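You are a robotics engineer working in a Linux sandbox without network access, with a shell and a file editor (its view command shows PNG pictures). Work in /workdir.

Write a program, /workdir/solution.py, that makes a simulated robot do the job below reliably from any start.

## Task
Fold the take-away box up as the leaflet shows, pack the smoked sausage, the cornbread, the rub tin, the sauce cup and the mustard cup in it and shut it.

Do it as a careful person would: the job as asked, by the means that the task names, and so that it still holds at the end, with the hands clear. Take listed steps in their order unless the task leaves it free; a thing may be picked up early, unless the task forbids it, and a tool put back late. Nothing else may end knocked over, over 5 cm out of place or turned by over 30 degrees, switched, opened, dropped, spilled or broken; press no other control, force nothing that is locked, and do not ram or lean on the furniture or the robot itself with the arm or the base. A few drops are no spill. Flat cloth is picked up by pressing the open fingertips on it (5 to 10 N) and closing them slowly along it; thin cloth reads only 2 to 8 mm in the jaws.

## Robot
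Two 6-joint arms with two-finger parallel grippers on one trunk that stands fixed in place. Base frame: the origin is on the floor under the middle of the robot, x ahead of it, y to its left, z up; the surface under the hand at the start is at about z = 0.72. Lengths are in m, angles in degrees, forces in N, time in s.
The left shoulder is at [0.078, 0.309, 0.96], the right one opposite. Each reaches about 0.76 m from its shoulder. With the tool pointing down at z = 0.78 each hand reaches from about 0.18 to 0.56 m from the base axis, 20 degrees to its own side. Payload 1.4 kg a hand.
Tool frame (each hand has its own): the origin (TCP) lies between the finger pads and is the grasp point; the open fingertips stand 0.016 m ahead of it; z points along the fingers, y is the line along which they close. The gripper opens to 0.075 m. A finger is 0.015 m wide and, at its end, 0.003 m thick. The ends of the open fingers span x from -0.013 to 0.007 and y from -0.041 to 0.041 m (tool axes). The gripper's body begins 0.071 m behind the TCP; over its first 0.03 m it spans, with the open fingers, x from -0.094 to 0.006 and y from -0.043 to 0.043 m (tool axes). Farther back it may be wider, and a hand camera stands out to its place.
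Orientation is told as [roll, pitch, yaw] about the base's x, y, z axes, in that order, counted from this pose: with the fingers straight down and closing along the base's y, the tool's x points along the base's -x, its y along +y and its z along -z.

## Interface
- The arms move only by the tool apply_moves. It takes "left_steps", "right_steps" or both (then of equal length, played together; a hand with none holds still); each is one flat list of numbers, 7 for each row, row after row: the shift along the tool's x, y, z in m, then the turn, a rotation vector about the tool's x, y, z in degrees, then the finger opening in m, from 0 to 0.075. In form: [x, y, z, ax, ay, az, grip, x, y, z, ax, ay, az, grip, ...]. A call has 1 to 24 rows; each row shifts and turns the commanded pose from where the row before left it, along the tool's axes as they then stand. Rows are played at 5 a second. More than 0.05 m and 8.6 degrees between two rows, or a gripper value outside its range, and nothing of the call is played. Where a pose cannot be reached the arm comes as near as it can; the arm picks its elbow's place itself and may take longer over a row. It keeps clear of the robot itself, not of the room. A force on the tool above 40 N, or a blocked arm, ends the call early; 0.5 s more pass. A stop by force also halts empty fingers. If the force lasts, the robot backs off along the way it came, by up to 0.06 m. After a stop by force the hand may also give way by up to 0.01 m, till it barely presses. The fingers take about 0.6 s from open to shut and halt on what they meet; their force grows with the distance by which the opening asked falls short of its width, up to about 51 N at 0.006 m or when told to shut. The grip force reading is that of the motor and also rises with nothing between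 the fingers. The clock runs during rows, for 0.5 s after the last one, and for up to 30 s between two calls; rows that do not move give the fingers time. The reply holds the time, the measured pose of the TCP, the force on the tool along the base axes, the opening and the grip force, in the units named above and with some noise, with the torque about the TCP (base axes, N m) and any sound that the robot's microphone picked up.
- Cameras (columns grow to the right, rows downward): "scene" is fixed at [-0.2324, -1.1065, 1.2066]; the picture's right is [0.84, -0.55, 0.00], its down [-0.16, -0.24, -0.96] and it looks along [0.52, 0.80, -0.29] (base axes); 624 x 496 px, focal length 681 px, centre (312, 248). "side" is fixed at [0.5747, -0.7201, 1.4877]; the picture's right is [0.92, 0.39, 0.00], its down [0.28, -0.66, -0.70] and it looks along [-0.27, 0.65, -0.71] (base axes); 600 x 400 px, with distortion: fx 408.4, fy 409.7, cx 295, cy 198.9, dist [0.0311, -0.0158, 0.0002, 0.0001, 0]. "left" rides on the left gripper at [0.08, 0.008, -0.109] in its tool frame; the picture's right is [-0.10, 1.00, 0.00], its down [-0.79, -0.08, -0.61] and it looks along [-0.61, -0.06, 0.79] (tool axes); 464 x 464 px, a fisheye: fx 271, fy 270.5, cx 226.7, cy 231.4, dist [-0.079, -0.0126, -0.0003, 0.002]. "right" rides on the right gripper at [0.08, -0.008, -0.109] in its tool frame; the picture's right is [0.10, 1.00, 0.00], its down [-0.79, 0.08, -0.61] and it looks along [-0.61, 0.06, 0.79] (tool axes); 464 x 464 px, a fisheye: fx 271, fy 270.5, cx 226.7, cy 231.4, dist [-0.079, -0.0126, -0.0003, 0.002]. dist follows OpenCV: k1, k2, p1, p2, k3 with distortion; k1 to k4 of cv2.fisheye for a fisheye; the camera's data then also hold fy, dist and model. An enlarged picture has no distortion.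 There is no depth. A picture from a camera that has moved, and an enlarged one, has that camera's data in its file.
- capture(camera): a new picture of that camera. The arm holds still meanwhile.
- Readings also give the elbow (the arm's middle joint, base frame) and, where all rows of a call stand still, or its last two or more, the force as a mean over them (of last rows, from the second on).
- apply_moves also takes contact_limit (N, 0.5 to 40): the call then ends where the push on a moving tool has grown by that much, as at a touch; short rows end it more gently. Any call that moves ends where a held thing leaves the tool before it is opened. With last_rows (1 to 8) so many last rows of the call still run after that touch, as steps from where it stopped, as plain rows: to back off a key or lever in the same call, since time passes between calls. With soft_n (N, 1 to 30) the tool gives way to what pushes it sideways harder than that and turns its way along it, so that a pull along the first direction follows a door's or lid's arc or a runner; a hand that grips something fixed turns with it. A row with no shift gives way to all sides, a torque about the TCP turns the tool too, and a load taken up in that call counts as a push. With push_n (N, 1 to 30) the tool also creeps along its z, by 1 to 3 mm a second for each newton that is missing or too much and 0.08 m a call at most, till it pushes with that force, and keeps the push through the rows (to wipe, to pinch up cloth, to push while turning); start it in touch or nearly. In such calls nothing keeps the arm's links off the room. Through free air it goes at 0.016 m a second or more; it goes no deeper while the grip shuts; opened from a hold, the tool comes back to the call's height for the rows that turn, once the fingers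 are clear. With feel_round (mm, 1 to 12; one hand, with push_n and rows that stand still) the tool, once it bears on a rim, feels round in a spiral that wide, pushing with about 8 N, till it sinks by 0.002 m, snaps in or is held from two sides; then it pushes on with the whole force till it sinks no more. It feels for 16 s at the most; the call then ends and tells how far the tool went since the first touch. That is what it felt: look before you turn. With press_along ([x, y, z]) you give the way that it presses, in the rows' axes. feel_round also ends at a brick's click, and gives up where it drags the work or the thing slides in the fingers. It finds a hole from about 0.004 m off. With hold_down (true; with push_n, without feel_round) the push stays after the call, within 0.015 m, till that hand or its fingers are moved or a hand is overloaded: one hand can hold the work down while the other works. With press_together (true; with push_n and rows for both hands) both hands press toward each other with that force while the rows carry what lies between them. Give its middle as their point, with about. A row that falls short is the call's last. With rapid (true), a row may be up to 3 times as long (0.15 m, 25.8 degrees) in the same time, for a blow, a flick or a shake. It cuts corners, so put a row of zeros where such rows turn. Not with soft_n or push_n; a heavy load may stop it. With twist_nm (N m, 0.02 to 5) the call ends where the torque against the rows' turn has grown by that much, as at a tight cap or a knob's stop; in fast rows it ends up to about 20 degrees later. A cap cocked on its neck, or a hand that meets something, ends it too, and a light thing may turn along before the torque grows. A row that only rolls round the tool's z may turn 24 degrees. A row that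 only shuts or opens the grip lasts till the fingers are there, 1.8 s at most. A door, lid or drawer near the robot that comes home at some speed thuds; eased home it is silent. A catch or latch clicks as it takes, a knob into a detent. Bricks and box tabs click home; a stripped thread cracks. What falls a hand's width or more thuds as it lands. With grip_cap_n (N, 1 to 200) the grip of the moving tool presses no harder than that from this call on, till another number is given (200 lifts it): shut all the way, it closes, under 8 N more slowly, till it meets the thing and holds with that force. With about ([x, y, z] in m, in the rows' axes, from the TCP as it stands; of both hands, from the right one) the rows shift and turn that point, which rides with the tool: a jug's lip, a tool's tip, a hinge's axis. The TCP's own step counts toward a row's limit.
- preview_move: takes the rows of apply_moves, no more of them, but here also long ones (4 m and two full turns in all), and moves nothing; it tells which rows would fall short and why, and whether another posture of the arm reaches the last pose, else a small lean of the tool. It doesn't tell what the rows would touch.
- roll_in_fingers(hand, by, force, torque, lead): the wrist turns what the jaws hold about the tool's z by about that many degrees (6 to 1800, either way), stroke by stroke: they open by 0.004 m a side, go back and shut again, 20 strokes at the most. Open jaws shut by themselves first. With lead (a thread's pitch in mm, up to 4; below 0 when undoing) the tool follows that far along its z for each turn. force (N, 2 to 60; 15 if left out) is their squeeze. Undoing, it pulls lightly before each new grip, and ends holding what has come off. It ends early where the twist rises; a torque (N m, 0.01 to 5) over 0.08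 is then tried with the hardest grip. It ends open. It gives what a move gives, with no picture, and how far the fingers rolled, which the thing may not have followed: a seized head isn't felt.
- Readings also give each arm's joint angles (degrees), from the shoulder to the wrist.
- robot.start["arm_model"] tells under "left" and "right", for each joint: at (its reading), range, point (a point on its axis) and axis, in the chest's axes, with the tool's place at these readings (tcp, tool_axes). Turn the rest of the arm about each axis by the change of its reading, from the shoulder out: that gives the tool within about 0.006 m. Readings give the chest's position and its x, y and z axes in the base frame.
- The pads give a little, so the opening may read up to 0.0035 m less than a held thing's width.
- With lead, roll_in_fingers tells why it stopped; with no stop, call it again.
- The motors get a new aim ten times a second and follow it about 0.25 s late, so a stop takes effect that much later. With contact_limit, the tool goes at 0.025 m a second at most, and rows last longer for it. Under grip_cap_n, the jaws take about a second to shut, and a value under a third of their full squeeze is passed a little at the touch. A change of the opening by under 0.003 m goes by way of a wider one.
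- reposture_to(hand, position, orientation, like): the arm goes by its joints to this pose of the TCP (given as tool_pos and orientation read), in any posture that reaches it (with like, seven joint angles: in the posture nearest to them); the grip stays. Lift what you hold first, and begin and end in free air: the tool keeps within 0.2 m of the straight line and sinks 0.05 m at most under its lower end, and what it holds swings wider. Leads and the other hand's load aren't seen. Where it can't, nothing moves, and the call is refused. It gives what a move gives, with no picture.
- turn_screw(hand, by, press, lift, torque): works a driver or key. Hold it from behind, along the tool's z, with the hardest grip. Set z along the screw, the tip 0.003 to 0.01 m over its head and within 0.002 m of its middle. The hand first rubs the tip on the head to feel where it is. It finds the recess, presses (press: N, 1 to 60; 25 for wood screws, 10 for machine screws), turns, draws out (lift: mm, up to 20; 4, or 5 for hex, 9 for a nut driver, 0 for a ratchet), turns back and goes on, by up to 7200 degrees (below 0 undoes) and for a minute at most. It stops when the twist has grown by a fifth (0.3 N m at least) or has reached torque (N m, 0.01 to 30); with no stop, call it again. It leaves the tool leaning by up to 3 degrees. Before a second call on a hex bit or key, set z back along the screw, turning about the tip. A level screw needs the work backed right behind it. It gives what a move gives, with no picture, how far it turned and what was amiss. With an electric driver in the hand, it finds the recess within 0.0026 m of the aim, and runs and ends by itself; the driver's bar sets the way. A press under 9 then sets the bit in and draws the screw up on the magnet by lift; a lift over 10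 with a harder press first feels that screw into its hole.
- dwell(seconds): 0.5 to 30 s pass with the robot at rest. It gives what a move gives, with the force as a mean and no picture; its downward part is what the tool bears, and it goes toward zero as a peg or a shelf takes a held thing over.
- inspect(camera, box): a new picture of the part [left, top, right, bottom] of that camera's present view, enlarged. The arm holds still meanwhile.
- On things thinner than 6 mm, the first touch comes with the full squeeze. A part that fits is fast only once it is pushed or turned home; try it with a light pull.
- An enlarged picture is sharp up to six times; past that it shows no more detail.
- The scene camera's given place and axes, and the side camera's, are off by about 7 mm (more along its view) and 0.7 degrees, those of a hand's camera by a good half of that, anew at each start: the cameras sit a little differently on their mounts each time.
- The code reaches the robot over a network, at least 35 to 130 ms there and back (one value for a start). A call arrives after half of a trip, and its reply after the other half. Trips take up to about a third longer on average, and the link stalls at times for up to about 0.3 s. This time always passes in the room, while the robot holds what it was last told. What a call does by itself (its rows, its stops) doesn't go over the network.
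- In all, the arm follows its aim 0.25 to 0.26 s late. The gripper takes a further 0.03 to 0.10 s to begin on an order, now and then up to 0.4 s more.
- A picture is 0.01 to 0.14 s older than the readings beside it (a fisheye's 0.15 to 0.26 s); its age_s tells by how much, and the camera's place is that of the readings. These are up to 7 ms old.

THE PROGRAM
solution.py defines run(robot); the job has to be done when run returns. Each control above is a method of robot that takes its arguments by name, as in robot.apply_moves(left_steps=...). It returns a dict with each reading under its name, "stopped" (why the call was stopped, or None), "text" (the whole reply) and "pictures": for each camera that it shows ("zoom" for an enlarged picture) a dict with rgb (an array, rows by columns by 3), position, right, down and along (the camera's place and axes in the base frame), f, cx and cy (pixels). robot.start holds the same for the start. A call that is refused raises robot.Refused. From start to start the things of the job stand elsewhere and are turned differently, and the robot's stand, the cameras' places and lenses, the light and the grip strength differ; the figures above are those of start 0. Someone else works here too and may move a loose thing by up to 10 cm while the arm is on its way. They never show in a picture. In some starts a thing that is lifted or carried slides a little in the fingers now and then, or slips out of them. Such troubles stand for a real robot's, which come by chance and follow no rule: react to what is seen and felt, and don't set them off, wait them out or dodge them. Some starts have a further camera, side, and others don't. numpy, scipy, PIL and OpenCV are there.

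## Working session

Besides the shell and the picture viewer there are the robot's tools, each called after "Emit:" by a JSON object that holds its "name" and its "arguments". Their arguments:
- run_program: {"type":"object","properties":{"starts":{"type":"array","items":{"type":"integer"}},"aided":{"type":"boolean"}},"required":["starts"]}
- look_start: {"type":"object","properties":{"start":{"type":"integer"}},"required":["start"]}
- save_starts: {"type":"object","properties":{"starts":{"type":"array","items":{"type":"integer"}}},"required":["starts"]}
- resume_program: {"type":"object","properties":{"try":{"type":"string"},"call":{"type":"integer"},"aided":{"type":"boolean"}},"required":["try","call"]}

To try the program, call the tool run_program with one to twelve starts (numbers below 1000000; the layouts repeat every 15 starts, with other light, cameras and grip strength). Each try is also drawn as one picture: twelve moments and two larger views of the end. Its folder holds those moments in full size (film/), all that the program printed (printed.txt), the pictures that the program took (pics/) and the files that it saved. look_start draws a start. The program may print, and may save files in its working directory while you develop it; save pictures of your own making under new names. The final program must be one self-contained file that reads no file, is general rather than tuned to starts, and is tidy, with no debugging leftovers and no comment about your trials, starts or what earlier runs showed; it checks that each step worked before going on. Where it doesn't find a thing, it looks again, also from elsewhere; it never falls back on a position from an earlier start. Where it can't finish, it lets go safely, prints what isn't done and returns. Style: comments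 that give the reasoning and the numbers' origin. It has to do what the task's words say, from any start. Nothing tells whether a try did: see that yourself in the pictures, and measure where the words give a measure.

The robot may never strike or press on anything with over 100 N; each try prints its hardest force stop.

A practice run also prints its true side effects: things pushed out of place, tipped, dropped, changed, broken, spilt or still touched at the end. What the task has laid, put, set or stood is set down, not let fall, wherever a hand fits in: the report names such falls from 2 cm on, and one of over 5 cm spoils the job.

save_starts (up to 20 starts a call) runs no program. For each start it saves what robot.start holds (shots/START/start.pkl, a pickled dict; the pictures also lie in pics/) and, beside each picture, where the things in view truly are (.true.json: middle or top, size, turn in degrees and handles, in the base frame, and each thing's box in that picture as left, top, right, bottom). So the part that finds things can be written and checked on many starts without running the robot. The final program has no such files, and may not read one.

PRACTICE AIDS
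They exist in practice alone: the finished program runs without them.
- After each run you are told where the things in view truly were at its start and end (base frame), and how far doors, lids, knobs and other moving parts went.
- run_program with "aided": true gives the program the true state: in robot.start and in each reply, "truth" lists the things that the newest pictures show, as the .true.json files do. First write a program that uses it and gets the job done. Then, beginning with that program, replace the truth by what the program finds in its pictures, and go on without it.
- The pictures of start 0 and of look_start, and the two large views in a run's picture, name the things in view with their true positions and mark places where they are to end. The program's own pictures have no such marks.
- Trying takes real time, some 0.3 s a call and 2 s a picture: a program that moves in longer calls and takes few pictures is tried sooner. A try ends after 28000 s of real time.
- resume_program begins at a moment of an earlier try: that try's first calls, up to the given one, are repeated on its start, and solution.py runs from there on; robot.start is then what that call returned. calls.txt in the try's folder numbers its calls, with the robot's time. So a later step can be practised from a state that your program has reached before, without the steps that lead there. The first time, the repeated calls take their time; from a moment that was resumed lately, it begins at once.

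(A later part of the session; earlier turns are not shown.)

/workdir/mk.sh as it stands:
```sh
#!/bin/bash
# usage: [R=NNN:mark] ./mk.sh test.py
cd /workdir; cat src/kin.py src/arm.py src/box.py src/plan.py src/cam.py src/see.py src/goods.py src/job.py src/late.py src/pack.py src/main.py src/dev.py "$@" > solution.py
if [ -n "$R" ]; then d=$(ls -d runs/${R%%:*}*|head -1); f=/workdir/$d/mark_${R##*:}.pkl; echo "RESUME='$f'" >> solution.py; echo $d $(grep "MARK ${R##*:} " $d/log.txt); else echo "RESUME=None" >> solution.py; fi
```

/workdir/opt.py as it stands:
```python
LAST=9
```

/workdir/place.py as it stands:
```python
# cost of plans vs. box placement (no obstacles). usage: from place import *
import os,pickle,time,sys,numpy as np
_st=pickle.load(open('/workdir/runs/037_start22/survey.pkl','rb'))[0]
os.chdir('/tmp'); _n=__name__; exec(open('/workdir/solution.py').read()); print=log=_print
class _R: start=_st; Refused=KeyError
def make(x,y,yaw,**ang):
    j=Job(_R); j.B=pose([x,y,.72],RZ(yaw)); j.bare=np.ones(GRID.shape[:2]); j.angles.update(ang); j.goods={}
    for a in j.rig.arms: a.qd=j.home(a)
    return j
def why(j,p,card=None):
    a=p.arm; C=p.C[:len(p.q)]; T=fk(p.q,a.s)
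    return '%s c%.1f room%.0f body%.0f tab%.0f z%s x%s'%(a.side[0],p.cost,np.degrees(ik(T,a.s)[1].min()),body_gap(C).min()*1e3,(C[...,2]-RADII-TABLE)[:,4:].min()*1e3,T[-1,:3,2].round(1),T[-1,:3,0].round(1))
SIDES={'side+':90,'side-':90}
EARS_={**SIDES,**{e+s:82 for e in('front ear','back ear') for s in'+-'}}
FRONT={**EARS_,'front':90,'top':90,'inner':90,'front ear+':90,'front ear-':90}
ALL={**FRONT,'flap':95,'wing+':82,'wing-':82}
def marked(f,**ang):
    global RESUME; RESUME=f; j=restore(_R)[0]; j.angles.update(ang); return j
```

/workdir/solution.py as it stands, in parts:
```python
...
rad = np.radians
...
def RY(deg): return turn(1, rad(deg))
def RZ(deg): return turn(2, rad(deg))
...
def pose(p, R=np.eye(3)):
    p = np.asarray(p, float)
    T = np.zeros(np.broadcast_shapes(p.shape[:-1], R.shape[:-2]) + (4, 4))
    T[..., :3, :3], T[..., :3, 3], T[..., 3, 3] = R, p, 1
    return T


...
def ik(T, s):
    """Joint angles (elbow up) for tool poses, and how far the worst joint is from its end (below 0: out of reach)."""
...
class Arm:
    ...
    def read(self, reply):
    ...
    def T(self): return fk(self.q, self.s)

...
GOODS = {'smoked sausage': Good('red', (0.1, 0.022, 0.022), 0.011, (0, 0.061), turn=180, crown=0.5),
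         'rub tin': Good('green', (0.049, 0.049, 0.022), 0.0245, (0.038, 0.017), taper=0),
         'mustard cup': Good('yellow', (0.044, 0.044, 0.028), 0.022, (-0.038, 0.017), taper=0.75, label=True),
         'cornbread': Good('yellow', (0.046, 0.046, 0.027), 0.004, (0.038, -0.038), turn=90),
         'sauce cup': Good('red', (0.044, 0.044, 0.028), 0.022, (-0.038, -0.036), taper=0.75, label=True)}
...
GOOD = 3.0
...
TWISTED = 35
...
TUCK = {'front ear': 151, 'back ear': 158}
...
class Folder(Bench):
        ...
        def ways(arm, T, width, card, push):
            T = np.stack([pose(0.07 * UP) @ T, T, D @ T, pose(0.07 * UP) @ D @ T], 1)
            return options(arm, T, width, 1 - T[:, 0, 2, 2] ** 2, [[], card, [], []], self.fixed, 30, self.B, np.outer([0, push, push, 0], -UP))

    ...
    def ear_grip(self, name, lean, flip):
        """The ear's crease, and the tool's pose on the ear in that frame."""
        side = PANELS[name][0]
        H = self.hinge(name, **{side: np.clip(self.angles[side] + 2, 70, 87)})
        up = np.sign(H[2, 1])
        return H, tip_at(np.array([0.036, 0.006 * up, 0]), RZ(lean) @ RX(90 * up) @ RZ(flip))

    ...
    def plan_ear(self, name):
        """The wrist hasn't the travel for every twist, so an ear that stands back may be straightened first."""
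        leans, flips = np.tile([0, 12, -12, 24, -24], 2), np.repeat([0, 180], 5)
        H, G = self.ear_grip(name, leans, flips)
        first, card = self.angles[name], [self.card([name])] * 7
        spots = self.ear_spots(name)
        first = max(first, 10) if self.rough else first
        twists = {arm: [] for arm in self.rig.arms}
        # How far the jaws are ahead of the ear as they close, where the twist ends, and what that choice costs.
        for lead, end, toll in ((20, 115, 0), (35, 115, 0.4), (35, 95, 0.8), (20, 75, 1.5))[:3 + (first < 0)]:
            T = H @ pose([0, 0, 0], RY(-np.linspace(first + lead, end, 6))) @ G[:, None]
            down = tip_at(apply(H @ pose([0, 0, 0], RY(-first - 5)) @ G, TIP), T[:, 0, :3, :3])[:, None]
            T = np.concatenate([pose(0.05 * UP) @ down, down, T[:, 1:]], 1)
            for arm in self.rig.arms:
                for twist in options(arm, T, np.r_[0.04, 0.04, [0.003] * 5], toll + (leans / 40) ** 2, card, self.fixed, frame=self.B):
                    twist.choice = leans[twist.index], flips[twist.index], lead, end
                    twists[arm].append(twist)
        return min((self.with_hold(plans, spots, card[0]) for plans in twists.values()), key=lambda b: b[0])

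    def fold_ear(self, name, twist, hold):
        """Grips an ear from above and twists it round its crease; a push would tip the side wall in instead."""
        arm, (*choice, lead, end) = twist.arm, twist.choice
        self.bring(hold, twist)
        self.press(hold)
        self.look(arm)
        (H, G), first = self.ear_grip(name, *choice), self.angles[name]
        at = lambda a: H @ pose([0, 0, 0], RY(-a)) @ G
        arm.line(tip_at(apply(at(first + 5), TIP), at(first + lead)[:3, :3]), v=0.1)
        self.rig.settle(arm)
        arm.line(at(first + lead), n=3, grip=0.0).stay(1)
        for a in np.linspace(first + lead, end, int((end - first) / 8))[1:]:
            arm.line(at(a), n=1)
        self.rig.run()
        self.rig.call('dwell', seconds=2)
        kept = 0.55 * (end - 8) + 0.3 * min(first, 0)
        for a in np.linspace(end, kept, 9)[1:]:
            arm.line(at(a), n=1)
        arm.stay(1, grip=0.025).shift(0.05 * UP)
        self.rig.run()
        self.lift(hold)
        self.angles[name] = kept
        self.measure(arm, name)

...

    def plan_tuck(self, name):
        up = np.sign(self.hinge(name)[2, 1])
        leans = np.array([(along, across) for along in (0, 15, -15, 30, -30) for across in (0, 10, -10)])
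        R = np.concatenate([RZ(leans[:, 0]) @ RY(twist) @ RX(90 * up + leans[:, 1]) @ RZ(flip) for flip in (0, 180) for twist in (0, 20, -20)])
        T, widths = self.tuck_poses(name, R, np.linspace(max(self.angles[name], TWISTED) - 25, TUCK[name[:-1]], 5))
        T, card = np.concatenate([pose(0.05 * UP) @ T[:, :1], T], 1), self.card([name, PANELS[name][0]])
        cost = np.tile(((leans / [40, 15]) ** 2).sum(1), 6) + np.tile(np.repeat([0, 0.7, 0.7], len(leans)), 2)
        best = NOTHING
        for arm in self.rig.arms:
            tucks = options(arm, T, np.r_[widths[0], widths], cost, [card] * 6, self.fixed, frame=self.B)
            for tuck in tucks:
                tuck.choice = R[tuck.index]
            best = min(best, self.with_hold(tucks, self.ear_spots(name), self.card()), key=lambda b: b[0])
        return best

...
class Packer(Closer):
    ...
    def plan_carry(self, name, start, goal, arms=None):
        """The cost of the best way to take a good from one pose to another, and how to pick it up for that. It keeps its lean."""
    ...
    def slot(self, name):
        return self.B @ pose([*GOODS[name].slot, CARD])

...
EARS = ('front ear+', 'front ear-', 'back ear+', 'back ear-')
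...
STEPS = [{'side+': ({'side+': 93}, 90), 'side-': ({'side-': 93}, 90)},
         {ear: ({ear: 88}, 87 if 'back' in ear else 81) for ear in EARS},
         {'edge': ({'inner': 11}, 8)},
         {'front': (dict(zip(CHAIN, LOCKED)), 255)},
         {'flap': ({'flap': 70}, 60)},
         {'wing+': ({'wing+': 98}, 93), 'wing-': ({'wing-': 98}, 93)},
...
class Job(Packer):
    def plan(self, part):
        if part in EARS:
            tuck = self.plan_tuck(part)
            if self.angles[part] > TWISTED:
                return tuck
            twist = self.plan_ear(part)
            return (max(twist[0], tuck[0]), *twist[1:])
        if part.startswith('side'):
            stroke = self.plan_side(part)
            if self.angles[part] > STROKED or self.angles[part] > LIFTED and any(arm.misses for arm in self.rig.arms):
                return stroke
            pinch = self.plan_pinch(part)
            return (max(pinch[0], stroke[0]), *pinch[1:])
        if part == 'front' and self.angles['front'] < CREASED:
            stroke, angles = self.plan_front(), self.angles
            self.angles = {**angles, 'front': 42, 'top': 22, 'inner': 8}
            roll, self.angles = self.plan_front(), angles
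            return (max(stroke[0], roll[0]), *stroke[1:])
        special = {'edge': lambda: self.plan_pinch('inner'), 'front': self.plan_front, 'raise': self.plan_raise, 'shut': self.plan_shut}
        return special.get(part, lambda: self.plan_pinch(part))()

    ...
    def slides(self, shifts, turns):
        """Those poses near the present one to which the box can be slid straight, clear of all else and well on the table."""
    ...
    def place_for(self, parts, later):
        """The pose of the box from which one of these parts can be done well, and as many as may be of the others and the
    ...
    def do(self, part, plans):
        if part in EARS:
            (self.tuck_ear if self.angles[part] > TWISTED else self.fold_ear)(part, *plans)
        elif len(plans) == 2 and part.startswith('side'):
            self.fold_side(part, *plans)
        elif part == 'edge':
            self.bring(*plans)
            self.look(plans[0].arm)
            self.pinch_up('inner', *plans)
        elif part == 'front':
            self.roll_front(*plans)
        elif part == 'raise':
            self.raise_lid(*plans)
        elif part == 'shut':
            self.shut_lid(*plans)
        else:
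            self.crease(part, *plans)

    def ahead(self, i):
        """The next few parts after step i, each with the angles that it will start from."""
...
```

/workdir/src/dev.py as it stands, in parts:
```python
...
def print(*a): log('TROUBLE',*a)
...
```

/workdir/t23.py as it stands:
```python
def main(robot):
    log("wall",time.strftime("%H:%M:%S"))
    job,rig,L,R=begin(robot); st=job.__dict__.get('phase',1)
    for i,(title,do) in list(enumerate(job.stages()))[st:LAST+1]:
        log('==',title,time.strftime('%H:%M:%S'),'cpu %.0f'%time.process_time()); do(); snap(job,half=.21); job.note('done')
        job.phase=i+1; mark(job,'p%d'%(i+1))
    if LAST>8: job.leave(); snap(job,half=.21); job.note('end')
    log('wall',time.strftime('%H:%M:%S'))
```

Emit:
{"name": "run_program", "arguments": {"starts": [33,34,35,36]}}

```text
start 33: the program ran to its end; ended at 943 s after 425 calls; force stops 2, the hardest at 40 N; side effects: none; picture: runs/085_start33/film.png
truly, at the start (base frame, m): take-away box middle [0.501, -0.132, 0.721], turned 7.0 degrees; smoked sausage middle [0.395, 0.356, 0.739], turned -142.0 degrees; take-away box inside top [0.5, -0.13, 0.723], turned 7.0 degrees; cornbread middle [0.489, 0.43, 0.741], turned 128.0 degrees; rub tin middle [0.57, -0.42, 0.739], turned -87.0 degrees; sauce cup middle [0.4, -0.428, 0.742], turned -87.0 degrees; mustard cup middle [0.485, -0.424, 0.742], turned -87.0 degrees; serving board middle [0.43, 0.384, 0.725], turned 128.0 degrees; take-away box lid flap middle [0.463, 0.198, 0.721], turned to 0.0 degrees (shut 90.0, open 0.0); sauce board middle [0.485, -0.424, 0.724], turned -87.0 degrees; smoker lid middle [0.161, 0.799, 0.872], turned to -0.0 degrees (shut 0.0, open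 102.0); take-away box left front ear middle [0.387, -0.261, 0.721], turned to -0.0 degrees (shut 90.0, open 0.0); take-away box left lid wing middle [0.357, 0.083, 0.721], turned to 0.0 degrees (shut 90.0, open 0.0); take-away box lid middle [0.475, 0.093, 0.721], turned to 0.0 degrees (shut 90.0, open 0.0)
truly, at the end (base frame, m): take-away box middle [0.423, -0.054, 0.722], turned -12.0 degrees; smoked sausage middle [0.395, 0.356, 0.739], turned -142.0 degrees; take-away box inside top [0.423, -0.053, 0.723], turned -12.0 degrees; cornbread middle [0.489, 0.43, 0.741], turned 128.0 degrees; rub tin middle [0.57, -0.42, 0.739], turned -87.0 degrees; sauce cup middle [0.4, -0.428, 0.742], turned -87.0 degrees; mustard cup middle [0.485, -0.424, 0.742], turned -87.0 degrees; serving board middle [0.43, 0.384, 0.725], turned 128.0 degrees; take-away box inner wall middle [0.388, -0.226, 0.722], turned to -0.0 degrees (shut 90.0, open 0.0); take-away box left lid wing middle [0.354, 0.194, 0.722], turned to 0.3 degrees (shut 90.0, open 0.0); take-away box wall top middle [0.394, -0.197, 0.722], turned to 1.1 degrees (shut 90.0, open 0.0); sauce board middle [0.485, -0.424, 0.724], turned -87.0 degrees; take-away box left front ear middle [0.335, -0.125, 0.748], turned to 87.5 degrees (shut 90.0, open 0.0); take-away box front wall middle [0.4, -0.168, 0.722], turned to 0.1 degrees (shut 90.0, open 0.0); take-away box lid flap middle [0.49, 0.271, 0.722], turned to 0.2 degrees (shut 90.0, open 0.0); take-away box right front ear middle [0.475, -0.151, 0.746], turned to 94.0 degrees (shut 90.0, open 0.0)
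truly, parts that move: take-away box lid flap turns from 90 (shut) to 0 (open) degrees: 0 at the start, 0 to 0.2 on the way, 0.2 at the end; smoker lid turns from 0 (shut) to 102 (open) degrees: -0 at the start, -0 to -0 on the way, -0 at the end; take-away box left front ear turns from 90 (shut) to 0 (open) degrees: -0 at the start, -76.7 to 153.9 on the way, 87.5 at the end; take-away box left lid wing turns from 90 (shut) to 0 (open) degrees: 0 at the start, 0 to 0.3 on the way, 0.3 at the end; take-away box lid turns from 90 (shut) to 0 (open) degrees: 0 at the start, -0.1 to 3 on the way, 0 at the end; take-away box inner wall turns from 90 (shut) to 0 (open) degrees: 0 at the start, 0 to 0 on the way, -0 at the end; take-away box wall top turns from 90 (shut) to 0 (open) degrees: -0 at the start, -0 to 1.5 on the way, 1.1 at the end; take-away box front wall turns from 90 (shut) to 0 (open) degrees: -0 at the start, -0.2 to 1 on the way, 0.1 at the end
Done: finding the blank
Trying again: a move was stopped: stopped in row 4 (right hand): the force on the tool passed its limit at 40 N (the reading
Trying again: a move was stopped: stopped in row 12 (right hand): the force on the tool passed its limit at 40 N (the readin
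Done: folding the sides up
Trying again: no way is found to fold the back ear+
Trying again: no way is found to fold the back ear+
Trying again: no way is found to fold the back ear+
Stopped: no way is found to fold the back ear+. Not done: folding the ears in, lifting the inner wall, locking the front wall, creasing the flap, creasing the wings, raising the back wall, packing the goods, shutting the lid.

start 34: the program ran to its end; ended at 1686 s after 889 calls; force stops 0; side effects: none; picture: runs/085_start34/film.png
truly, at the start (base frame, m): take-away box middle [0.339, 0.024, 0.721], turned -167.0 degrees; smoked sausage middle [0.375, 0.336, 0.739], turned -139.0 degrees; take-away box inside top [0.339, 0.022, 0.723], turned -167.0 degrees; cornbread middle [0.466, 0.414, 0.741], turned 131.0 degrees; rub tin middle [0.451, -0.429, 0.739], turned -88.0 degrees; sauce cup middle [0.281, -0.434, 0.742], turned -88.0 degrees; mustard cup middle [0.366, -0.432, 0.742], turned -88.0 degrees; take-away box front wall middle [0.314, 0.137, 0.721], turned to -0.0 degrees (shut 90.0, open 0.0); take-away box wall top middle [0.307, 0.166, 0.721], turned to -0.0 degrees (shut 90.0, open 0.0); take-away box inner wall middle [0.301, 0.194, 0.721], turned to -0.0 degrees (shut 90.0, open 0.0); take-away box right front ear middle [0.189, 0.108, 0.721], turned to -0.0 degrees (shut 90.0, open 0.0); take-away box left front ear middle [0.439, 0.164, 0.721], turned to -0.0 degrees (shut 90.0, open 0.0); take-away box right side middle [0.214, -0.004, 0.721], turned to 0.0 degrees (shut 90.0, open 0.0); take-away box left side middle [0.464, 0.051, 0.721], turned to 0.0 degrees (shut 90.0, open 0.0); take-away box right lid wing middle [0.274,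 -0.226, 0.721], turned to 0.0 degrees (shut 90.0, open 0.0); take-away box lid middle [0.388, -0.197, 0.721], turned to 0.0 degrees (shut 90.0, open 0.0)
truly, at the end (base frame, m): take-away box middle [0.395, 0.063, 0.721], turned -159.0 degrees; smoked sausage middle [0.413, 0.005, 0.734], turned -160.0 degrees; take-away box inside top [0.395, 0.062, 0.723], turned -159.0 degrees; cornbread middle [0.343, 0.091, 0.736], turned 110.0 degrees; rub tin middle [0.363, 0.032, 0.734], turned -58.0 degrees; mustard cup middle [0.432, 0.059, 0.737], turned 42.0 degrees; sauce board middle [0.366, -0.432, 0.724], turned -88.0 degrees; serving board middle [0.409, 0.365, 0.725], turned 131.0 degrees; take-away box wall top middle [0.364, 0.144, 0.775], turned to 82.0 degrees (shut 90.0, open 0.0); take-away box front wall middle [0.363, 0.147, 0.748], turned to 89.5 degrees (shut 90.0, open 0.0); take-away box inner wall middle [0.366, 0.14, 0.749], turned to 97.2 degrees (shut 90.0, open 0.0); take-away box lid flap middle [0.367, 0.136, 0.753], turned to 87.5 degrees (shut 90.0, open 0.0); take-away box left front ear middle [0.432, 0.169, 0.748], turned to 89.6 degrees (shut 90.0, open 0.0); take-away box right front ear middle [0.297, 0.118, 0.748], turned to 89.6 degrees (shut 90.0, open 0.0); take-away box lid middle [0.397, 0.057, 0.775], turned to 92.3 degrees (shut 90.0, open 0.0); take-away box left lid wing middle [0.483, 0.093, 0.754], turned to 99.9 degrees (shut 90.0, open 0.0)
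truly, parts that move: take-away box front wall turns from 90 (shut) to 0 (open) degrees: -0 at the start, -3.6 to 90.5 on the way, 89.5 at the end; take-away box wall top turns from 90 (shut) to 0 (open) degrees: -0 at the start, -0.4 to 98.2 on the way, 82 at the end; take-away box inner wall turns from 90 (shut) to 0 (open) degrees: -0 at the start, -0.1 to 108.2 on the way, 97.2 at the end; take-away box right front ear turns from 90 (shut) to 0 (open) degrees: -0 at the start, -68.5 to 149.5 on the way, 89.6 at the end; take-away box left front ear turns from 90 (shut) to 0 (open) degrees: -0 at the start, -78.3 to 151.6 on the way, 89.6 at the end; take-away box right side turns from 90 (shut) to 0 (open) degrees: 0 at the start, 0 to 159.1 on the way, 89.9 at the end; take-away box left side turns from 90 (shut) to 0 (open) degrees: 0 at the start, 0 to 161 on the way, 89.6 at the end; take-away box right lid wing turns from 90 (shut) to 0 (open) degrees: 0 at the start, 0 to 165.7 on the way, 96.8 at the end
Done: finding the blank
Done: folding the sides up
Done: folding the ears in
Done: lifting the inner wall
Done: locking the front wall
Done: creasing the flap
Done: creasing the wings
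Done: raising the back wall
Done: packing the goods
Done: shutting the lid

start 35: the program ran to its end; ended at 1627 s after 816 calls; force stops 0; side effects: none; picture: runs/085_start35/film.png
truly, at the start (base frame, m): take-away box middle [0.45, -0.016, 0.721], turned -175.0 degrees; smoked sausage middle [0.361, 0.318, 0.739], turned 168.0 degrees; take-away box inside top [0.45, -0.018, 0.723], turned -175.0 degrees; cornbread middle [0.479, 0.293, 0.741], turned 78.0 degrees; rub tin middle [0.501, -0.447, 0.739], turned -97.0 degrees; sauce cup middle [0.332, -0.426, 0.742], turned -97.0 degrees; mustard cup middle [0.416, -0.437, 0.742], turned -97.0 degrees; serving board middle [0.405, 0.308, 0.725], turned 78.0 degrees; take-away box right back ear middle [0.332, -0.142, 0.721], turned to 0.0 degrees (shut 90.0, open 0.0); take-away box right lid wing middle [0.352, -0.255, 0.721], turned to 0.0 degrees (shut 90.0, open 0.0); take-away box right side middle [0.322, -0.027, 0.721], turned to 0.0 degrees (shut 90.0, open 0.0); take-away box back wall middle [0.46, -0.132, 0.721], turned to -0.0 degrees (shut 90.0, open 0.0); take-away box lid middle [0.469, -0.242, 0.721], turned to 0.0 degrees (shut 90.0, open 0.0); take-away box inner wall middle [0.435, 0.158, 0.721], turned to -0.0 degrees (shut 90.0, open 0.0); take-away box lid flap middle [0.478, -0.347, 0.721], turned to 0.0 degrees (shut 90.0, open 0.0); take-away box right front ear middle [0.313, 0.087, 0.721], turned to -0.0 degrees (shut 90.0, open 0.0)
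truly, at the end (base frame, m): take-away box middle [0.482, 0.012, 0.721], turned -161.0 degrees; smoked sausage middle [0.512, -0.044, 0.734], turned -162.0 degrees; take-away box inside top [0.483, 0.011, 0.723], turned -161.0 degrees; rub tin middle [0.454, -0.017, 0.734], turned -97.0 degrees; sauce cup middle [0.508, 0.058, 0.737], turned -70.0 degrees; mustard cup middle [0.525, 0.01, 0.737], turned -87.0 degrees; serving board middle [0.415, 0.31, 0.725], turned 77.0 degrees; sauce board middle [0.416, -0.437, 0.724], turned -97.0 degrees; take-away box wall top middle [0.454, 0.094, 0.775], turned to 87.0 degrees (shut 90.0, open 0.0); take-away box front wall middle [0.453, 0.097, 0.748], turned to 89.5 degrees (shut 90.0, open 0.0); take-away box right front ear middle [0.387, 0.071, 0.747], turned to 89.6 degrees (shut 90.0, open 0.0); take-away box inner wall middle [0.456, 0.09, 0.749], turned to 92.2 degrees (shut 90.0, open 0.0); take-away box right back ear middle [0.442, -0.091, 0.747], turned to 91.8 degrees (shut 90.0, open 0.0); take-away box lid flap middle [0.457, 0.086, 0.752], turned to 87.3 degrees (shut 90.0, open 0.0); take-away box left front ear middle [0.523, 0.117, 0.748], turned to 89.6 degrees (shut 90.0, open 0.0); take-away box right lid wing middle [0.394, -0.022, 0.754], turned to 97.2 degrees (shut 90.0, open 0.0)
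truly, parts that move: take-away box right back ear turns from 90 (shut) to 0 (open) degrees: 0 at the start, -77.5 to 163.4 on the way, 91.8 at the end; take-away box right lid wing turns from 90 (shut) to 0 (open) degrees: 0 at the start, 0 to 168 on the way, 97.2 at the end; take-away box right side turns from 90 (shut) to 0 (open) degrees: 0 at the start, 0 to 160.8 on the way, 91.4 at the end; take-away box back wall turns from 90 (shut) to 0 (open) degrees: -0 at the start, -1.2 to 31 on the way, 31 at the end; take-away box lid turns from 90 (shut) to 0 (open) degrees: 0 at the start, -0.8 to 92.5 on the way, 92.5 at the end; take-away box inner wall turns from 90 (shut) to 0 (open) degrees: -0 at the start, -0.1 to 109.3 on the way, 92.2 at the end; take-away box lid flap turns from 90 (shut) to 0 (open) degrees: 0 at the start, 0 to 138.2 on the way, 87.3 at the end; take-away box right front ear turns from 90 (shut) to 0 (open) degrees: -0 at the start, -77.5 to 153.3 on the way, 89.6 at the end
Done: finding the blank
Trying again: the side- does not follow the finger
Trying again: the side- does not follow the finger
Done: folding the sides up
Done: folding the ears in
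Done: lifting the inner wall
Done: locking the front wall
Done: creasing the flap
Done: creasing the wings
Done: raising the back wall
Done: packing the goods
Done: shutting the lid

start 36: the program ran to its end; ended at 1593 s after 841 calls; force stops 1, the hardest at 40 N; side effects: none; picture: runs/085_start36/film.png
truly, at the start (base frame, m): take-away box middle [0.408, 0.085, 0.721], turned -168.0 degrees; smoked sausage middle [0.326, 0.518, 0.739], turned 67.0 degrees; take-away box inside top [0.408, 0.083, 0.723], turned -168.0 degrees; cornbread middle [0.28, 0.407, 0.741], turned -23.0 degrees; rub tin middle [0.462, -0.332, 0.739], turned -89.0 degrees; sauce cup middle [0.292, -0.336, 0.742], turned -89.0 degrees; mustard cup middle [0.377, -0.334, 0.742], turned -89.0 degrees; take-away box right front ear middle [0.258, 0.17, 0.721], turned to -0.0 degrees (shut 90.0, open 0.0); take-away box right side middle [0.282, 0.057, 0.721], turned to 0.0 degrees (shut 90.0, open 0.0); take-away box front wall middle [0.383, 0.198, 0.721], turned to -0.0 degrees (shut 90.0, open 0.0); take-away box wall top middle [0.377, 0.227, 0.721], turned to -0.0 degrees (shut 90.0, open 0.0); sauce board middle [0.377, -0.334, 0.724], turned -89.0 degrees; take-away box inner wall middle [0.37, 0.256, 0.721], turned to -0.0 degrees (shut 90.0, open 0.0); take-away box right back ear middle [0.307, -0.055, 0.721], turned to 0.0 degrees (shut 90.0, open 0.0); take-away box back wall middle [0.432, -0.029, 0.721], turned to -0.0 degrees (shut 90.0, open 0.0); take-away box left front ear middle [0.508, 0.224, 0.721], turned to -0.0 degrees (shut 90.0, open 0.0)
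truly, at the end (base frame, m): take-away box middle [0.347, 0.13, 0.721], turned -148.0 degrees; smoked sausage middle [0.375, 0.076, 0.734], turned 33.0 degrees; take-away box inside top [0.348, 0.129, 0.723], turned -148.0 degrees; cornbread middle [0.292, 0.146, 0.736], turned -152.0 degrees; rub tin middle [0.324, 0.094, 0.734], turned -57.0 degrees; sauce cup middle [0.36, 0.181, 0.737], turned -47.0 degrees; mustard cup middle [0.39, 0.136, 0.737], turned -86.0 degrees; take-away box wall top middle [0.301, 0.203, 0.775], turned to 83.0 degrees (shut 90.0, open 0.0); sauce board middle [0.377, -0.334, 0.724], turned -89.0 degrees; take-away box left front ear middle [0.363, 0.242, 0.748], turned to 89.6 degrees (shut 90.0, open 0.0); take-away box front wall middle [0.3, 0.206, 0.748], turned to 89.5 degrees (shut 90.0, open 0.0); take-away box inner wall middle [0.304, 0.2, 0.749], turned to 96.2 degrees (shut 90.0, open 0.0); serving board middle [0.309, 0.476, 0.725], turned -23.0 degrees; take-away box lid flap middle [0.306, 0.196, 0.751], turned to 87.1 degrees (shut 90.0, open 0.0); take-away box right front ear middle [0.241, 0.165, 0.747], turned to 89.6 degrees (shut 90.0, open 0.0); take-away box lid middle [0.351, 0.124, 0.774], turned to 92.7 degrees (shut 90.0, open 0.0)
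truly, parts that move: take-away box right front ear turns from 90 (shut) to 0 (open) degrees: -0 at the start, -75.6 to 156.8 on the way, 89.6 at the end; take-away box right side turns from 90 (shut) to 0 (open) degrees: 0 at the start, 0 to 160.2 on the way, 91.2 at the end; take-away box front wall turns from 90 (shut) to 0 (open) degrees: -0 at the start, -0.7 to 90.5 on the way, 89.5 at the end; take-away box wall top turns from 90 (shut) to 0 (open) degrees: -0 at the start, -0 to 98.2 on the way, 83 at the end; take-away box inner wall turns from 90 (shut) to 0 (open) degrees: -0 at the start, -0 to 110.9 on the way, 96.2 at the end; take-away box right back ear turns from 90 (shut) to 0 (open) degrees: 0 at the start, -75.5 to 156 on the way, 89 at the end; take-away box back wall turns from 90 (shut) to 0 (open) degrees: -0 at the start, -1.9 to 30.6 on the way, 30.6 at the end; take-away box left front ear turns from 90 (shut) to 0 (open) degrees: -0 at the start, -75.1 to 153.9 on the way, 89.6 at the end
Done: finding the blank
Trying again: a move was stopped: stopped in row 1 (left hand): the force on the tool passed its limit at 40 N (the readings
Done: folding the sides up
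Done: folding the ears in
Done: lifting the inner wall
Done: locking the front wall
Done: creasing the flap
Done: creasing the wings
Done: raising the back wall
Trying again: the rub tin does not stay in view
Done: packing the goods
Done: shutting the lid
```

```bash
cd /workdir; for d in runs/085*; do echo $d; cut -c1-170 $d/printed.txt; done
```

```text
runs/085_start33
Done: finding the blank
Trying again: a move was stopped: stopped in row 4 (right hand): the force on the tool passed its limit at 40 N (the reading
Trying again: a move was stopped: stopped in row 12 (right hand): the force on the tool passed its limit at 40 N (the readin
Done: folding the sides up
Trying again: no way is found to fold the back ear+
Trying again: no way is found to fold the back ear+
Trying again: no way is found to fold the back ear+
Stopped: no way is found to fold the back ear+. Not done: folding the ears in, lifting the inner wall, locking the front wall, creasing the flap, creasing the wings, rais
runs/085_start34
Done: finding the blank
Done: folding the sides up
Done: folding the ears in
Done: lifting the inner wall
Done: locking the front wall
Done: creasing the flap
Done: creasing the wings
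Done: raising the back wall
Done: packing the goods
Done: shutting the lid
runs/085_start35
Done: finding the blank
Trying again: the side- does not follow the finger
Trying again: the side- does not follow the finger
Done: folding the sides up
Done: folding the ears in
Done: lifting the inner wall
Done: locking the front wall
Done: creasing the flap
Done: creasing the wings
Done: raising the back wall
Done: packing the goods
Done: shutting the lid
runs/085_start36
Done: finding the blank
Trying again: a move was stopped: stopped in row 1 (left hand): the force on the tool passed its limit at 40 N (the readings
Done: folding the sides up
Done: folding the ears in
Done: lifting the inner wall
Done: locking the front wall
Done: creasing the flap
Done: creasing the wings
Done: raising the back wall
Trying again: the rub tin does not stay in view
Done: packing the goods
Done: shutting the lid
```

```bash
cd /workdir; cp solution.py /tmp/final_1.py; ./mk.sh t23.py opt.py; ls runs/*_start3/mark* runs/*_start18/mark* runs/*_start3/surv* runs/*_start18/surv* 2>/dev/null | tail -3; ls runs/085_start33/pics | head -14 | tr '\n' ' '; tail -22 runs/085_start33/calls.txt | tr '\n' ';'; cat > tmp/p29.py <<'E'
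import sys; sys.path.insert(0,'/workdir')
from place import *
def job(a):
    j=make(.423,-.054,-12,**{**EARS_,'back ear-':88,'back ear+':a})
    h=np.array([.052,.127,.018])
    j.fixed=[(pose([.43,.384,.738],RZ(128)),h),(pose([.485,-.424,.738],RZ(-87)),h),(pose([.80,0,.72])@pose([0,0,0],RY(27))@pose([.05,0,.145]),np.array([.05,.215,.145]))]
    return j
for a in (-48,-40,-20,10,30,50):
    j=job(a); print(a,'%.1f'%j.plan('back ear+')[0],'twist %.1f tuck %.1f'%(j.plan_ear('back ear+')[0],j.plan_tuck('back ear+')[0]))
for a in (-40,50):
    j=job(a); t=time.time(); b=j.place_for(['back ear+'],j.ahead(1)); print(a,b[0],[(B[:2,3],np.degrees(np.arctan2(B[1,0],B[0,0]))) for B in b[1:]],time.time()-t)
E
python3 tmp/p29.py; cp /tmp/final_1.py solution.py
```

```text
runs/049_start3/mark_s0.pkl
runs/076_start3/mark_s0.pkl
runs/080_start18/mark_p2.pkl
000_left.json 000_left.png 000_right.json 000_right.png 000_scene.json 000_scene.png 000_side.json 000_side.png 006_left.json 006_left.png 007_right.json 007_right.png 010_left.json 010_left.png 404 860.9 s reposture_to;405 863.2 s apply_moves;406 866.2 s apply_moves;407 867.7 s dwell;408 867.8 s capture;409 888.9 s apply_moves;410 889.7 s reposture_to;411 890.6 s reposture_to;412 892.1 s apply_moves;413 893.5 s dwell;414 893.6 s capture;415 913.7 s apply_moves;416 914.6 s reposture_to;417 915.4 s reposture_to;418 916.3 s apply_moves;419 917.7 s dwell;420 917.9 s capture;421 937.6 s apply_moves;422 938.5 s reposture_to;423 939.4 s reposture_to;424 940.2 s apply_moves;425 943.3 s apply_moves;-48 inf twist inf tuck 1.0
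-40 inf twist inf tuck 1.0
-20 inf twist inf tuck 1.0
10 1.0 twist 0.6 tuck 1.0
30 1.0 twist 0.6 tuck 1.0
50 0.8 twist 0.6 tuck 0.8
-40 inf [] 21.347480297088623
50 0.8643351657330723 [(array([ 0.4181, -0.05  ]), np.float64(-13.213470002729919))] 22.312357902526855
```

View /workdir/runs/085_start33/film.png

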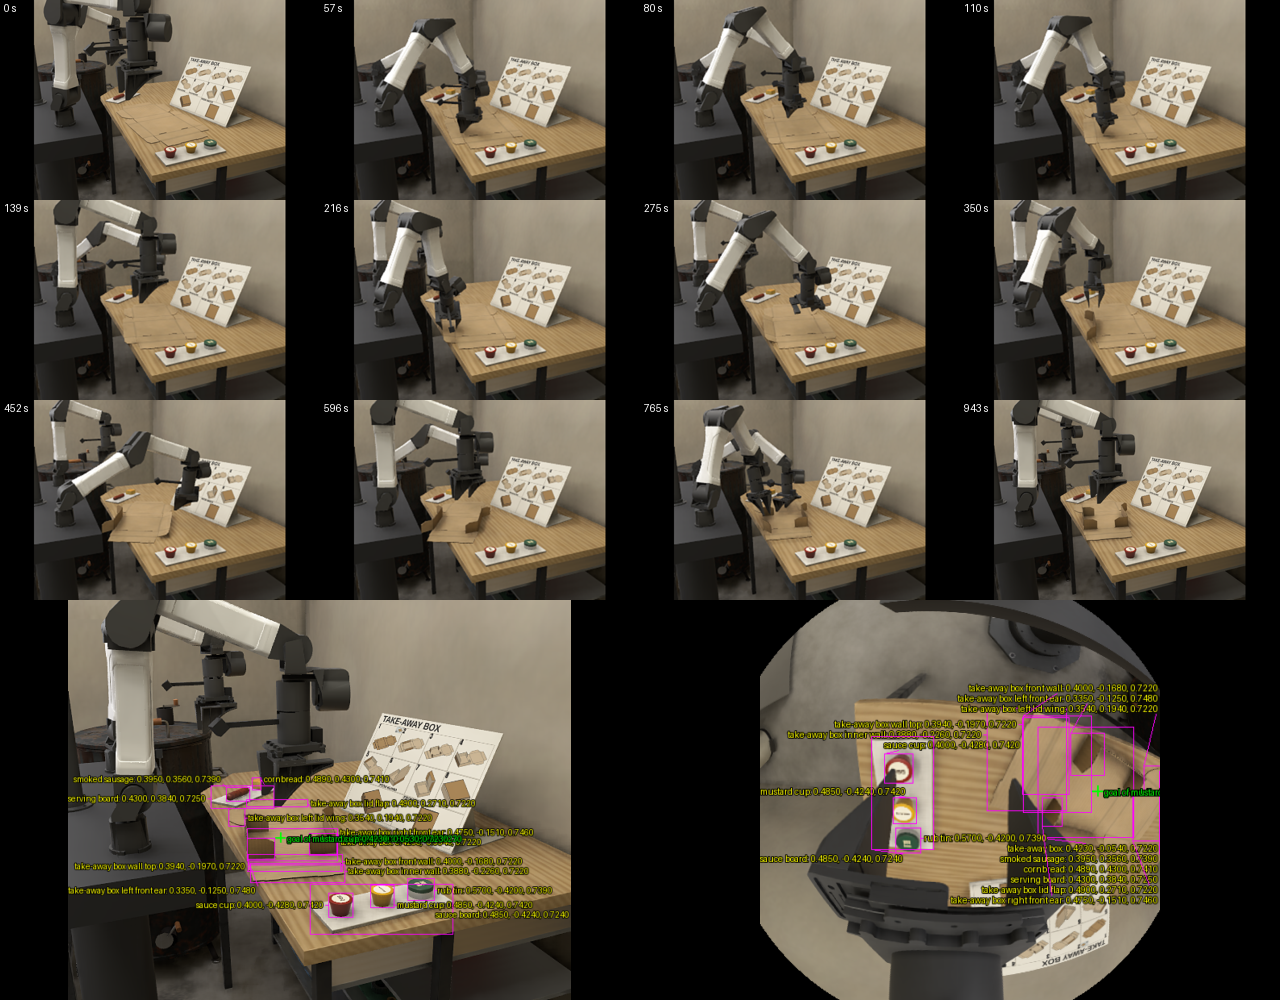

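```bash
cd /workdir; python3 - <<'E'
def sub(f,a,b):
    f='src/'+f+'.py'; s=open(f).read(); assert a in s,(f,a); open(f,'w').write(s.replace(a,b,1))
sub('job',"        first = max(first, 10) if self.rough else first\n","")
sub('job',"""        for lead, end, toll in ((20, 115, 0), (35, 115, 0.4), (35, 95, 0.8), (20, 75, 1.5))[:3 + (first < 0)]:
""","""        ways = ((20, 115, 0), (35, 115, 0.4), (35, 95, 0.8), (20, 75, 1.5), (45, 95, 2.5))[:3 + 2 * (first < 0)]
        for lead, end, toll in ways[1::2] if self.rough else ways:
""")
sub('main',"""            twist = self.plan_ear(part)
            return (max(twist[0], tuck[0]), *twist[1:])
""","""            twist = self.plan_ear(part)
            # A push tips the side wall as well, so it is the last resort for an ear that no hand can twist.
            self.pushing[part] = twist[0] > tuck[0] + 15 and not self.rough
            return (tuck[0] + 15, *tuck[1:]) if self.pushing[part] else (max(twist[0], tuck[0]), *twist[1:])
""")
sub('main',"""            self.pushing[part] = twist[0] > tuck[0] + 15 and not self.rough
            return (tuck[0] + 15, *tuck[1:]) if self.pushing[part] else (max(twist[0], tuck[0]), *twist[1:])
""","""            if twist[0] > tuck[0] + 15:
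                return (tuck[0] + 15, *tuck[1:])
            return (max(twist[0], tuck[0]), *twist[1:])
""")
sub('main',"(self.tuck_ear if self.angles[part] > TWISTED else self.fold_ear)(part, *plans)","(self.fold_ear if isinstance(plans[0].choice, tuple) else self.tuck_ear)(part, *plans)")
sub('job',"np.linspace(max(self.angles[name], TWISTED) - 25, TUCK[name[:-1]], 5))","np.linspace(self.angles[name] - 25, TUCK[name[:-1]], 5))")
sub('main',"            tuck = self.plan_tuck(part)\n","            tuck = self.plan_tuck(part, max(self.angles[part], TWISTED))\n")
sub('main',"""            if twist[0] > tuck[0] + 15:
                return (tuck[0] + 15, *tuck[1:])
            return (max(twist[0], tuck[0]), *twist[1:])
""","""            if twist[0] > 20 and not self.rough:
                cost, *push = self.plan_tuck(part, self.angles[part])
                return (cost + 20, *push)
            return (max(twist[0], tuck[0]), *twist[1:])
""")
sub('job',"def plan_tuck(self, name):","def plan_tuck(self, name, first):")
sub('job',"np.linspace(self.angles[name] - 25, TUCK[name[:-1]], 5))","np.linspace(first - 25, TUCK[name[:-1]], 5))")
sub('job',"np.linspace(first + lead, end, 6)","np.linspace(first + lead, end, 6)")
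E
./mk.sh t23.py opt.py; cat > tmp/p29.py <<'E'
import sys; sys.path.insert(0,'/workdir')
from place import *
def job(a):
    j=marked('/workdir/runs/080_start18/mark_p2.pkl'); j.B=pose([.423,-.054,.72],RZ(-12)); j.angles.update({**EARS_,'back ear-':88,'back ear+':a})
    return j
if sys.argv[1]=='a':
  for a in (-40,-30):
    j=job(a); t=time.time(); print(j.plan('back ear+')[0]); b=j.place_for(['back ear+'],j.ahead(1)); print(a,b[0],[(B[:2,3],np.degrees(np.arctan2(B[1,0],B[0,0]))) for B in b[1:]],time.time()-t)
else:
  for f,part in (('084_start32','front ear-'),('084_start27','back ear-')):
    j=marked('/workdir/runs/%s/mark_p2.pkl'%f); j.angles.update({e:88 for e in EARS if e!=part}); t=time.time(); print(f,j.angles[part],j.plan(part)[0]); b=j.place_for([part],j.ahead(1)); print(b[0],[(B[:2,3],np.degrees(np.arctan2(B[1,0],B[0,0]))) for B in b[1:]],time.time()-t)
E
(python3 tmp/p29.py a > /tmp/a.txt 2>&1 & python3 tmp/p29.py b; wait; cat /tmp/a.txt); cp /tmp/final_1.py solution.py
```

```text
084_start32 -40.0 23.341035491464893
0.30273933302253375 [(array([0.4257, 0.0369]), np.float64(-166.84626164767448))] 22.77156639099121
084_start27 -41.0 2.2559235330856717
0.43930159564760285 [(array([0.3814, 0.0696]), np.float64(173.91509608532849))] 23.053815364837646
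47.63078223461179
-40 44.90729309567869 [(array([ 0.4287, -0.0627]), np.float64(-13.910050688284034))] 33.88354802131653
inf
-30 16.04980555895776 [(array([ 0.3957, -0.1631]), np.float64(1.1897939702842921))] 19.265337467193604
```

```bash
cd /workdir; ./mk.sh t23.py opt.py; cat > tmp/p30.py <<'E'
import sys; sys.path.insert(0,'/workdir')
from place import *
j=marked('/workdir/runs/080_start18/mark_p2.pkl'); B=pose([.423,-.054,.72],RZ(-12)); j.angles.update({**EARS_,'back ear-':88,'back ear+':-40})
print(j.angles['side+'],[(T[:2,3].round(3),round(np.degrees(np.arctan2(T[1,0],T[0,0])))) for T,h in j.fixed])
for yaw in (-12,0,10,20):
  for x in (.35,.39,.43):
    o=[]
    for y in (-.13,-.09,-.05):
        j.B=B; free,G=j.slides(np.array([[x-.423,y+.054]]),np.array([yaw+12.]))
        j.B=G[0]; j.rough=True; r=j.plan('back ear+')[0]; j.rough=False
        o.append('%d %5.1f %5.1f'%(free[0],r,j.plan_ear('back ear+')[0]))
    print(yaw,x,' | '.join(o))
E
python3 tmp/p30.py; cp /tmp/final_1.py solution.py
```

```text
90 [(array([ 0.792, -0.038]), 14), (array([ 0.48, -0.43]), 90), (array([0.43, 0.38]), 129)]
-12 0.35 0   inf   inf | 0   inf   4.4 | 0   1.0   2.3
-12 0.39 0   inf   inf | 0   inf   inf | 0   inf   inf
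-12 0.43 1   inf   inf | 1   inf   inf | 1   inf   inf
0 0.35 0   1.0   0.8 | 0   0.7   0.4 | 0   0.6   0.3
0 0.39 1   inf   inf | 0   1.3   1.3 | 0   1.0   1.1
0 0.43 1   inf   inf | 0   inf   inf | 0   inf   inf
10 0.35 0   0.7   0.4 | 0   0.6   0.3 | 0   0.6   0.3
10 0.39 0   1.0   0.7 | 0   0.7   0.4 | 0   0.7   0.3
10 0.43 0   inf   4.5 | 0   1.1   1.1 | 0   1.0   1.1
20 0.35 0   0.6   0.2 | 0   0.6   0.3 | 0   0.6   0.3
20 0.39 0   0.7   0.4 | 0   0.6   0.3 | 0   0.6   0.3
20 0.43 0   2.1   1.4 | 0   0.7   0.4 | 0   0.7   0.4
```

```bash
cd /workdir; python3 - <<'E'
def sub(f,a,b):
    f='src/'+f+'.py'; s=open(f).read(); assert a in s,(f,a); open(f,'w').write(s.replace(a,b,1))
sub('job',"(20, 75, 1.5), (45, 95, 2.5))[:3 + 2 * (first < 0)]","(20, 75, 1.5), (45, 95, 2.5), (30, 40, 3))[:3 + 2 * (first < 0) + (first < -10)]")
sub('job',"leans, flips = np.tile([0, 12, -12, 24, -24], 2), np.repeat([0, 180], 5)","leans, flips = np.tile([0, 12, -12, 24, -24, 36, -36], 2), np.repeat([0, 180], 7)")
E
./mk.sh t23.py opt.py; cat > tmp/p30.py <<'E'
import sys; sys.path.insert(0,'/workdir')
from place import *
j=marked('/workdir/runs/080_start18/mark_p2.pkl'); j.B=pose([.423,-.054,.72],RZ(-12)); n='back ear+'
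for a in (-40,-20,-8,0,6):
    j.angles.update({**EARS_,'back ear-':88,n:a}); b=j.plan_ear(n); print(a,b[0],[(p.arm.side,getattr(p,'choice',0)) for p in b[1:]])
leans, flips = np.tile([0, 12, -12, 24, -24, 36, -36], 2), np.repeat([0, 180], 7)
H,G=j.ear_grip(n,leans,flips)
for arm in j.rig.arms:
  for k in range(14):
    A=np.arange(-60,121,10.); room=ik(H@pose([0,0,0],RY(-A))@G[k],arm.s)[1]; ok=A[room>rad(2.5)]
    if len(ok): print(arm.side,leans[k],flips[k],ok.astype(int).tolist())
E
python3 tmp/p30.py; cp /tmp/final_1.py solution.py
```

```text
-40 inf []
-20 2.1698679443803943 [('left', (np.int64(36), np.int64(0), 35, 115)), ('right', 0)]
-8 1.464466057733452 [('left', (np.int64(36), np.int64(0), 35, 115)), ('right', 0)]
0 1.0668493932547853 [('left', (np.int64(24), np.int64(0), 35, 115)), ('right', 0)]
6 0.9838878295858775 [('left', (np.int64(24), np.int64(0), 35, 115)), ('right', 0)]
left 24 0 [20, 30, 40, 50, 60, 70, 80, 90, 100, 110, 120]
left 36 0 [10, 20, 30, 40, 50, 60, 70, 80, 90, 100, 110, 120]
left -36 0 [-50]
left 12 180 [10]
left 24 180 [10]
left 36 180 [10]
left -36 180 [-60]
right 24 0 [80, 90, 100, 110, 120]
right 36 0 [70, 80, 90, 100, 110, 120]
right 24 180 [70, 80]
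right 36 180 [70, 80]
right -36 180 [-60, -50, -40, -30, -20, -10, 0]
```

```bash
cd /workdir; python3 - <<'E'
def sub(f,a,b):
    f='src/'+f+'.py'; s=open(f).read(); assert a in s,(f,a); open(f,'w').write(s.replace(a,b,1))
sub('job',"np.tile([0, 12, -12, 24, -24, 36, -36], 2), np.repeat([0, 180], 7)","np.tile([0, 12, -12, 24, -24, 36, -36, 46, -46], 2), np.repeat([0, 180], 9)")
sub('job',"""        ways = ((20, 115, 0), (35, 115, 0.4), (35, 95, 0.8), (20, 75, 1.5), (45, 95, 2.5), (30, 40, 3))[:3 + 2 * (first < 0) + (first < -10)]
""","""        ways = [(20, 115, 0), (35, 115, 0.4), (35, 95, 0.8)]
        ways += [(20, 75, 1.5), (50, 115, 2), (30, 40, 3)] * bool(first < -10) + [(12, 5, 5)] * bool(first < -28)
""")
sub('job',"        kept = 0.55 * (end - 8) + 0.3 * min(first, 0)\n","        kept = 0.55 * (end - 8) + np.interp(end, [5, 75], [0.5, 0.3]) * min(first, 0)\n")
sub('job',"int((end - first) / 8))[1:]","int((end - first) / 8) + 1)[1:]")
sub('job',"np.r_[0.04, 0.04, [0.003] * 5], toll","np.r_[[0.04 + 0.012 * (lead > 40)] * 2, [0.003] * 5], toll")
sub('main',"""            # A push tips the side wall as well, so it is the last resort for an ear that no hand can twist.
            if twist[0] > 20 and not self.rough:
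                cost, *push = self.plan_tuck(part, self.angles[part])
                return (cost + 20, *push)
""","")
sub('main',"(self.fold_ear if isinstance(plans[0].choice, tuple) else self.tuck_ear)(part, *plans)","(self.tuck_ear if self.angles[part] > TWISTED else self.fold_ear)(part, *plans)")
sub('main',"self.plan_tuck(part, max(self.angles[part], TWISTED))","self.plan_tuck(part)")
sub('job',"def plan_tuck(self, name, first):","def plan_tuck(self, name):")
sub('job',"np.linspace(first - 25, TUCK[name[:-1]], 5))","np.linspace(max(self.angles[name], TWISTED) - 25, TUCK[name[:-1]], 5))")
E
./mk.sh t23.py opt.py; cat > tmp/p30.py <<'E'
import sys; sys.path.insert(0,'/workdir')
from place import *
j=marked('/workdir/runs/080_start18/mark_p2.pkl'); j.B=pose([.423,-.054,.72],RZ(-12)); n='back ear+'
for a in (-46,-40,-30,-20,-8,6):
    j.angles.update({**EARS_,'back ear-':88,n:a}); b=j.plan(n); print(a,b[0],[(p.arm.side,np.array(getattr(p,'choice',0))) for p in b[1:]])
j.angles[n]=-40; t=time.time(); print(j.place_for([n],j.ahead(1))[0],time.time()-t)
E
cat > tmp/p31.py <<'E'
import sys; sys.path.insert(0,'/workdir')
from place import *
# the later steps in the mirrored, hemmed-in layout
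j=marked('/workdir/runs/080_start18/mark_p2.pkl'); j.B=pose([.423,-.054,.72],RZ(-12)); j.angles.update({**EARS_,'back ear-':88,'back ear+':88})
for i in range(2,8):
    for part,(goal,_) in STEPS[i].items():
        c=j.plan(part)[0]; o=''
        if c>GOOD:
            b=j.place_for([part],j.ahead(i))
            if b[0]<c-1.5: j.B=b[1]; o='-> %.1f %s %.0f'%(b[0],j.B[:2,3].round(3),np.degrees(np.arctan2(j.B[1,0],j.B[0,0])))
        print(part,'%.1f'%c,o,flush=True); j.angles.update(goal)
for n in GOODS: print(n,n in j.goods and '%.1f'%j.plan_carry(n,j.goods[n],j.slot(n))[0])
E
(timeout 100 python3 tmp/p31.py > /tmp/a.txt 2>&1 & python3 tmp/p30.py; wait; cat /tmp/a.txt); cp /tmp/final_1.py solution.py
```

```text
-46 42.41695207633234 [('right', array([-46, 180,  12,   5])), ('left', array(0))]
-40 40.52091789957921 [('right', array([-46, 180,  12,   5])), ('left', array(0))]
-30 3.2690013920178527 [('left', array([ 36,   0,  50, 115])), ('right', array(0))]
-20 2.1698679443803943 [('left', array([ 36,   0,  35, 115])), ('right', array(0))]
-8 1.464466057733452 [('left', array([ 36,   0,  35, 115])), ('right', array(0))]
6 0.9838878295858775 [('left', array([ 24,   0,  35, 115])), ('right', array(0))]
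1.6878500026844647 9.299723148345947
edge 2.7 
front 1.6 
flap 0.2 
wing+ inf -> 1.0 [ 0.476 -0.203] 46
wing- 237.8 -> 0.3 [ 0.569 -0.167] 41
raise 139.3 -> 3.1 [ 0.474 -0.011] -25
shut 1.2 
smoked sausage 24.4
rub tin 23.7
mustard cup 17.6
cornbread 23.9
sauce cup 17.6
```

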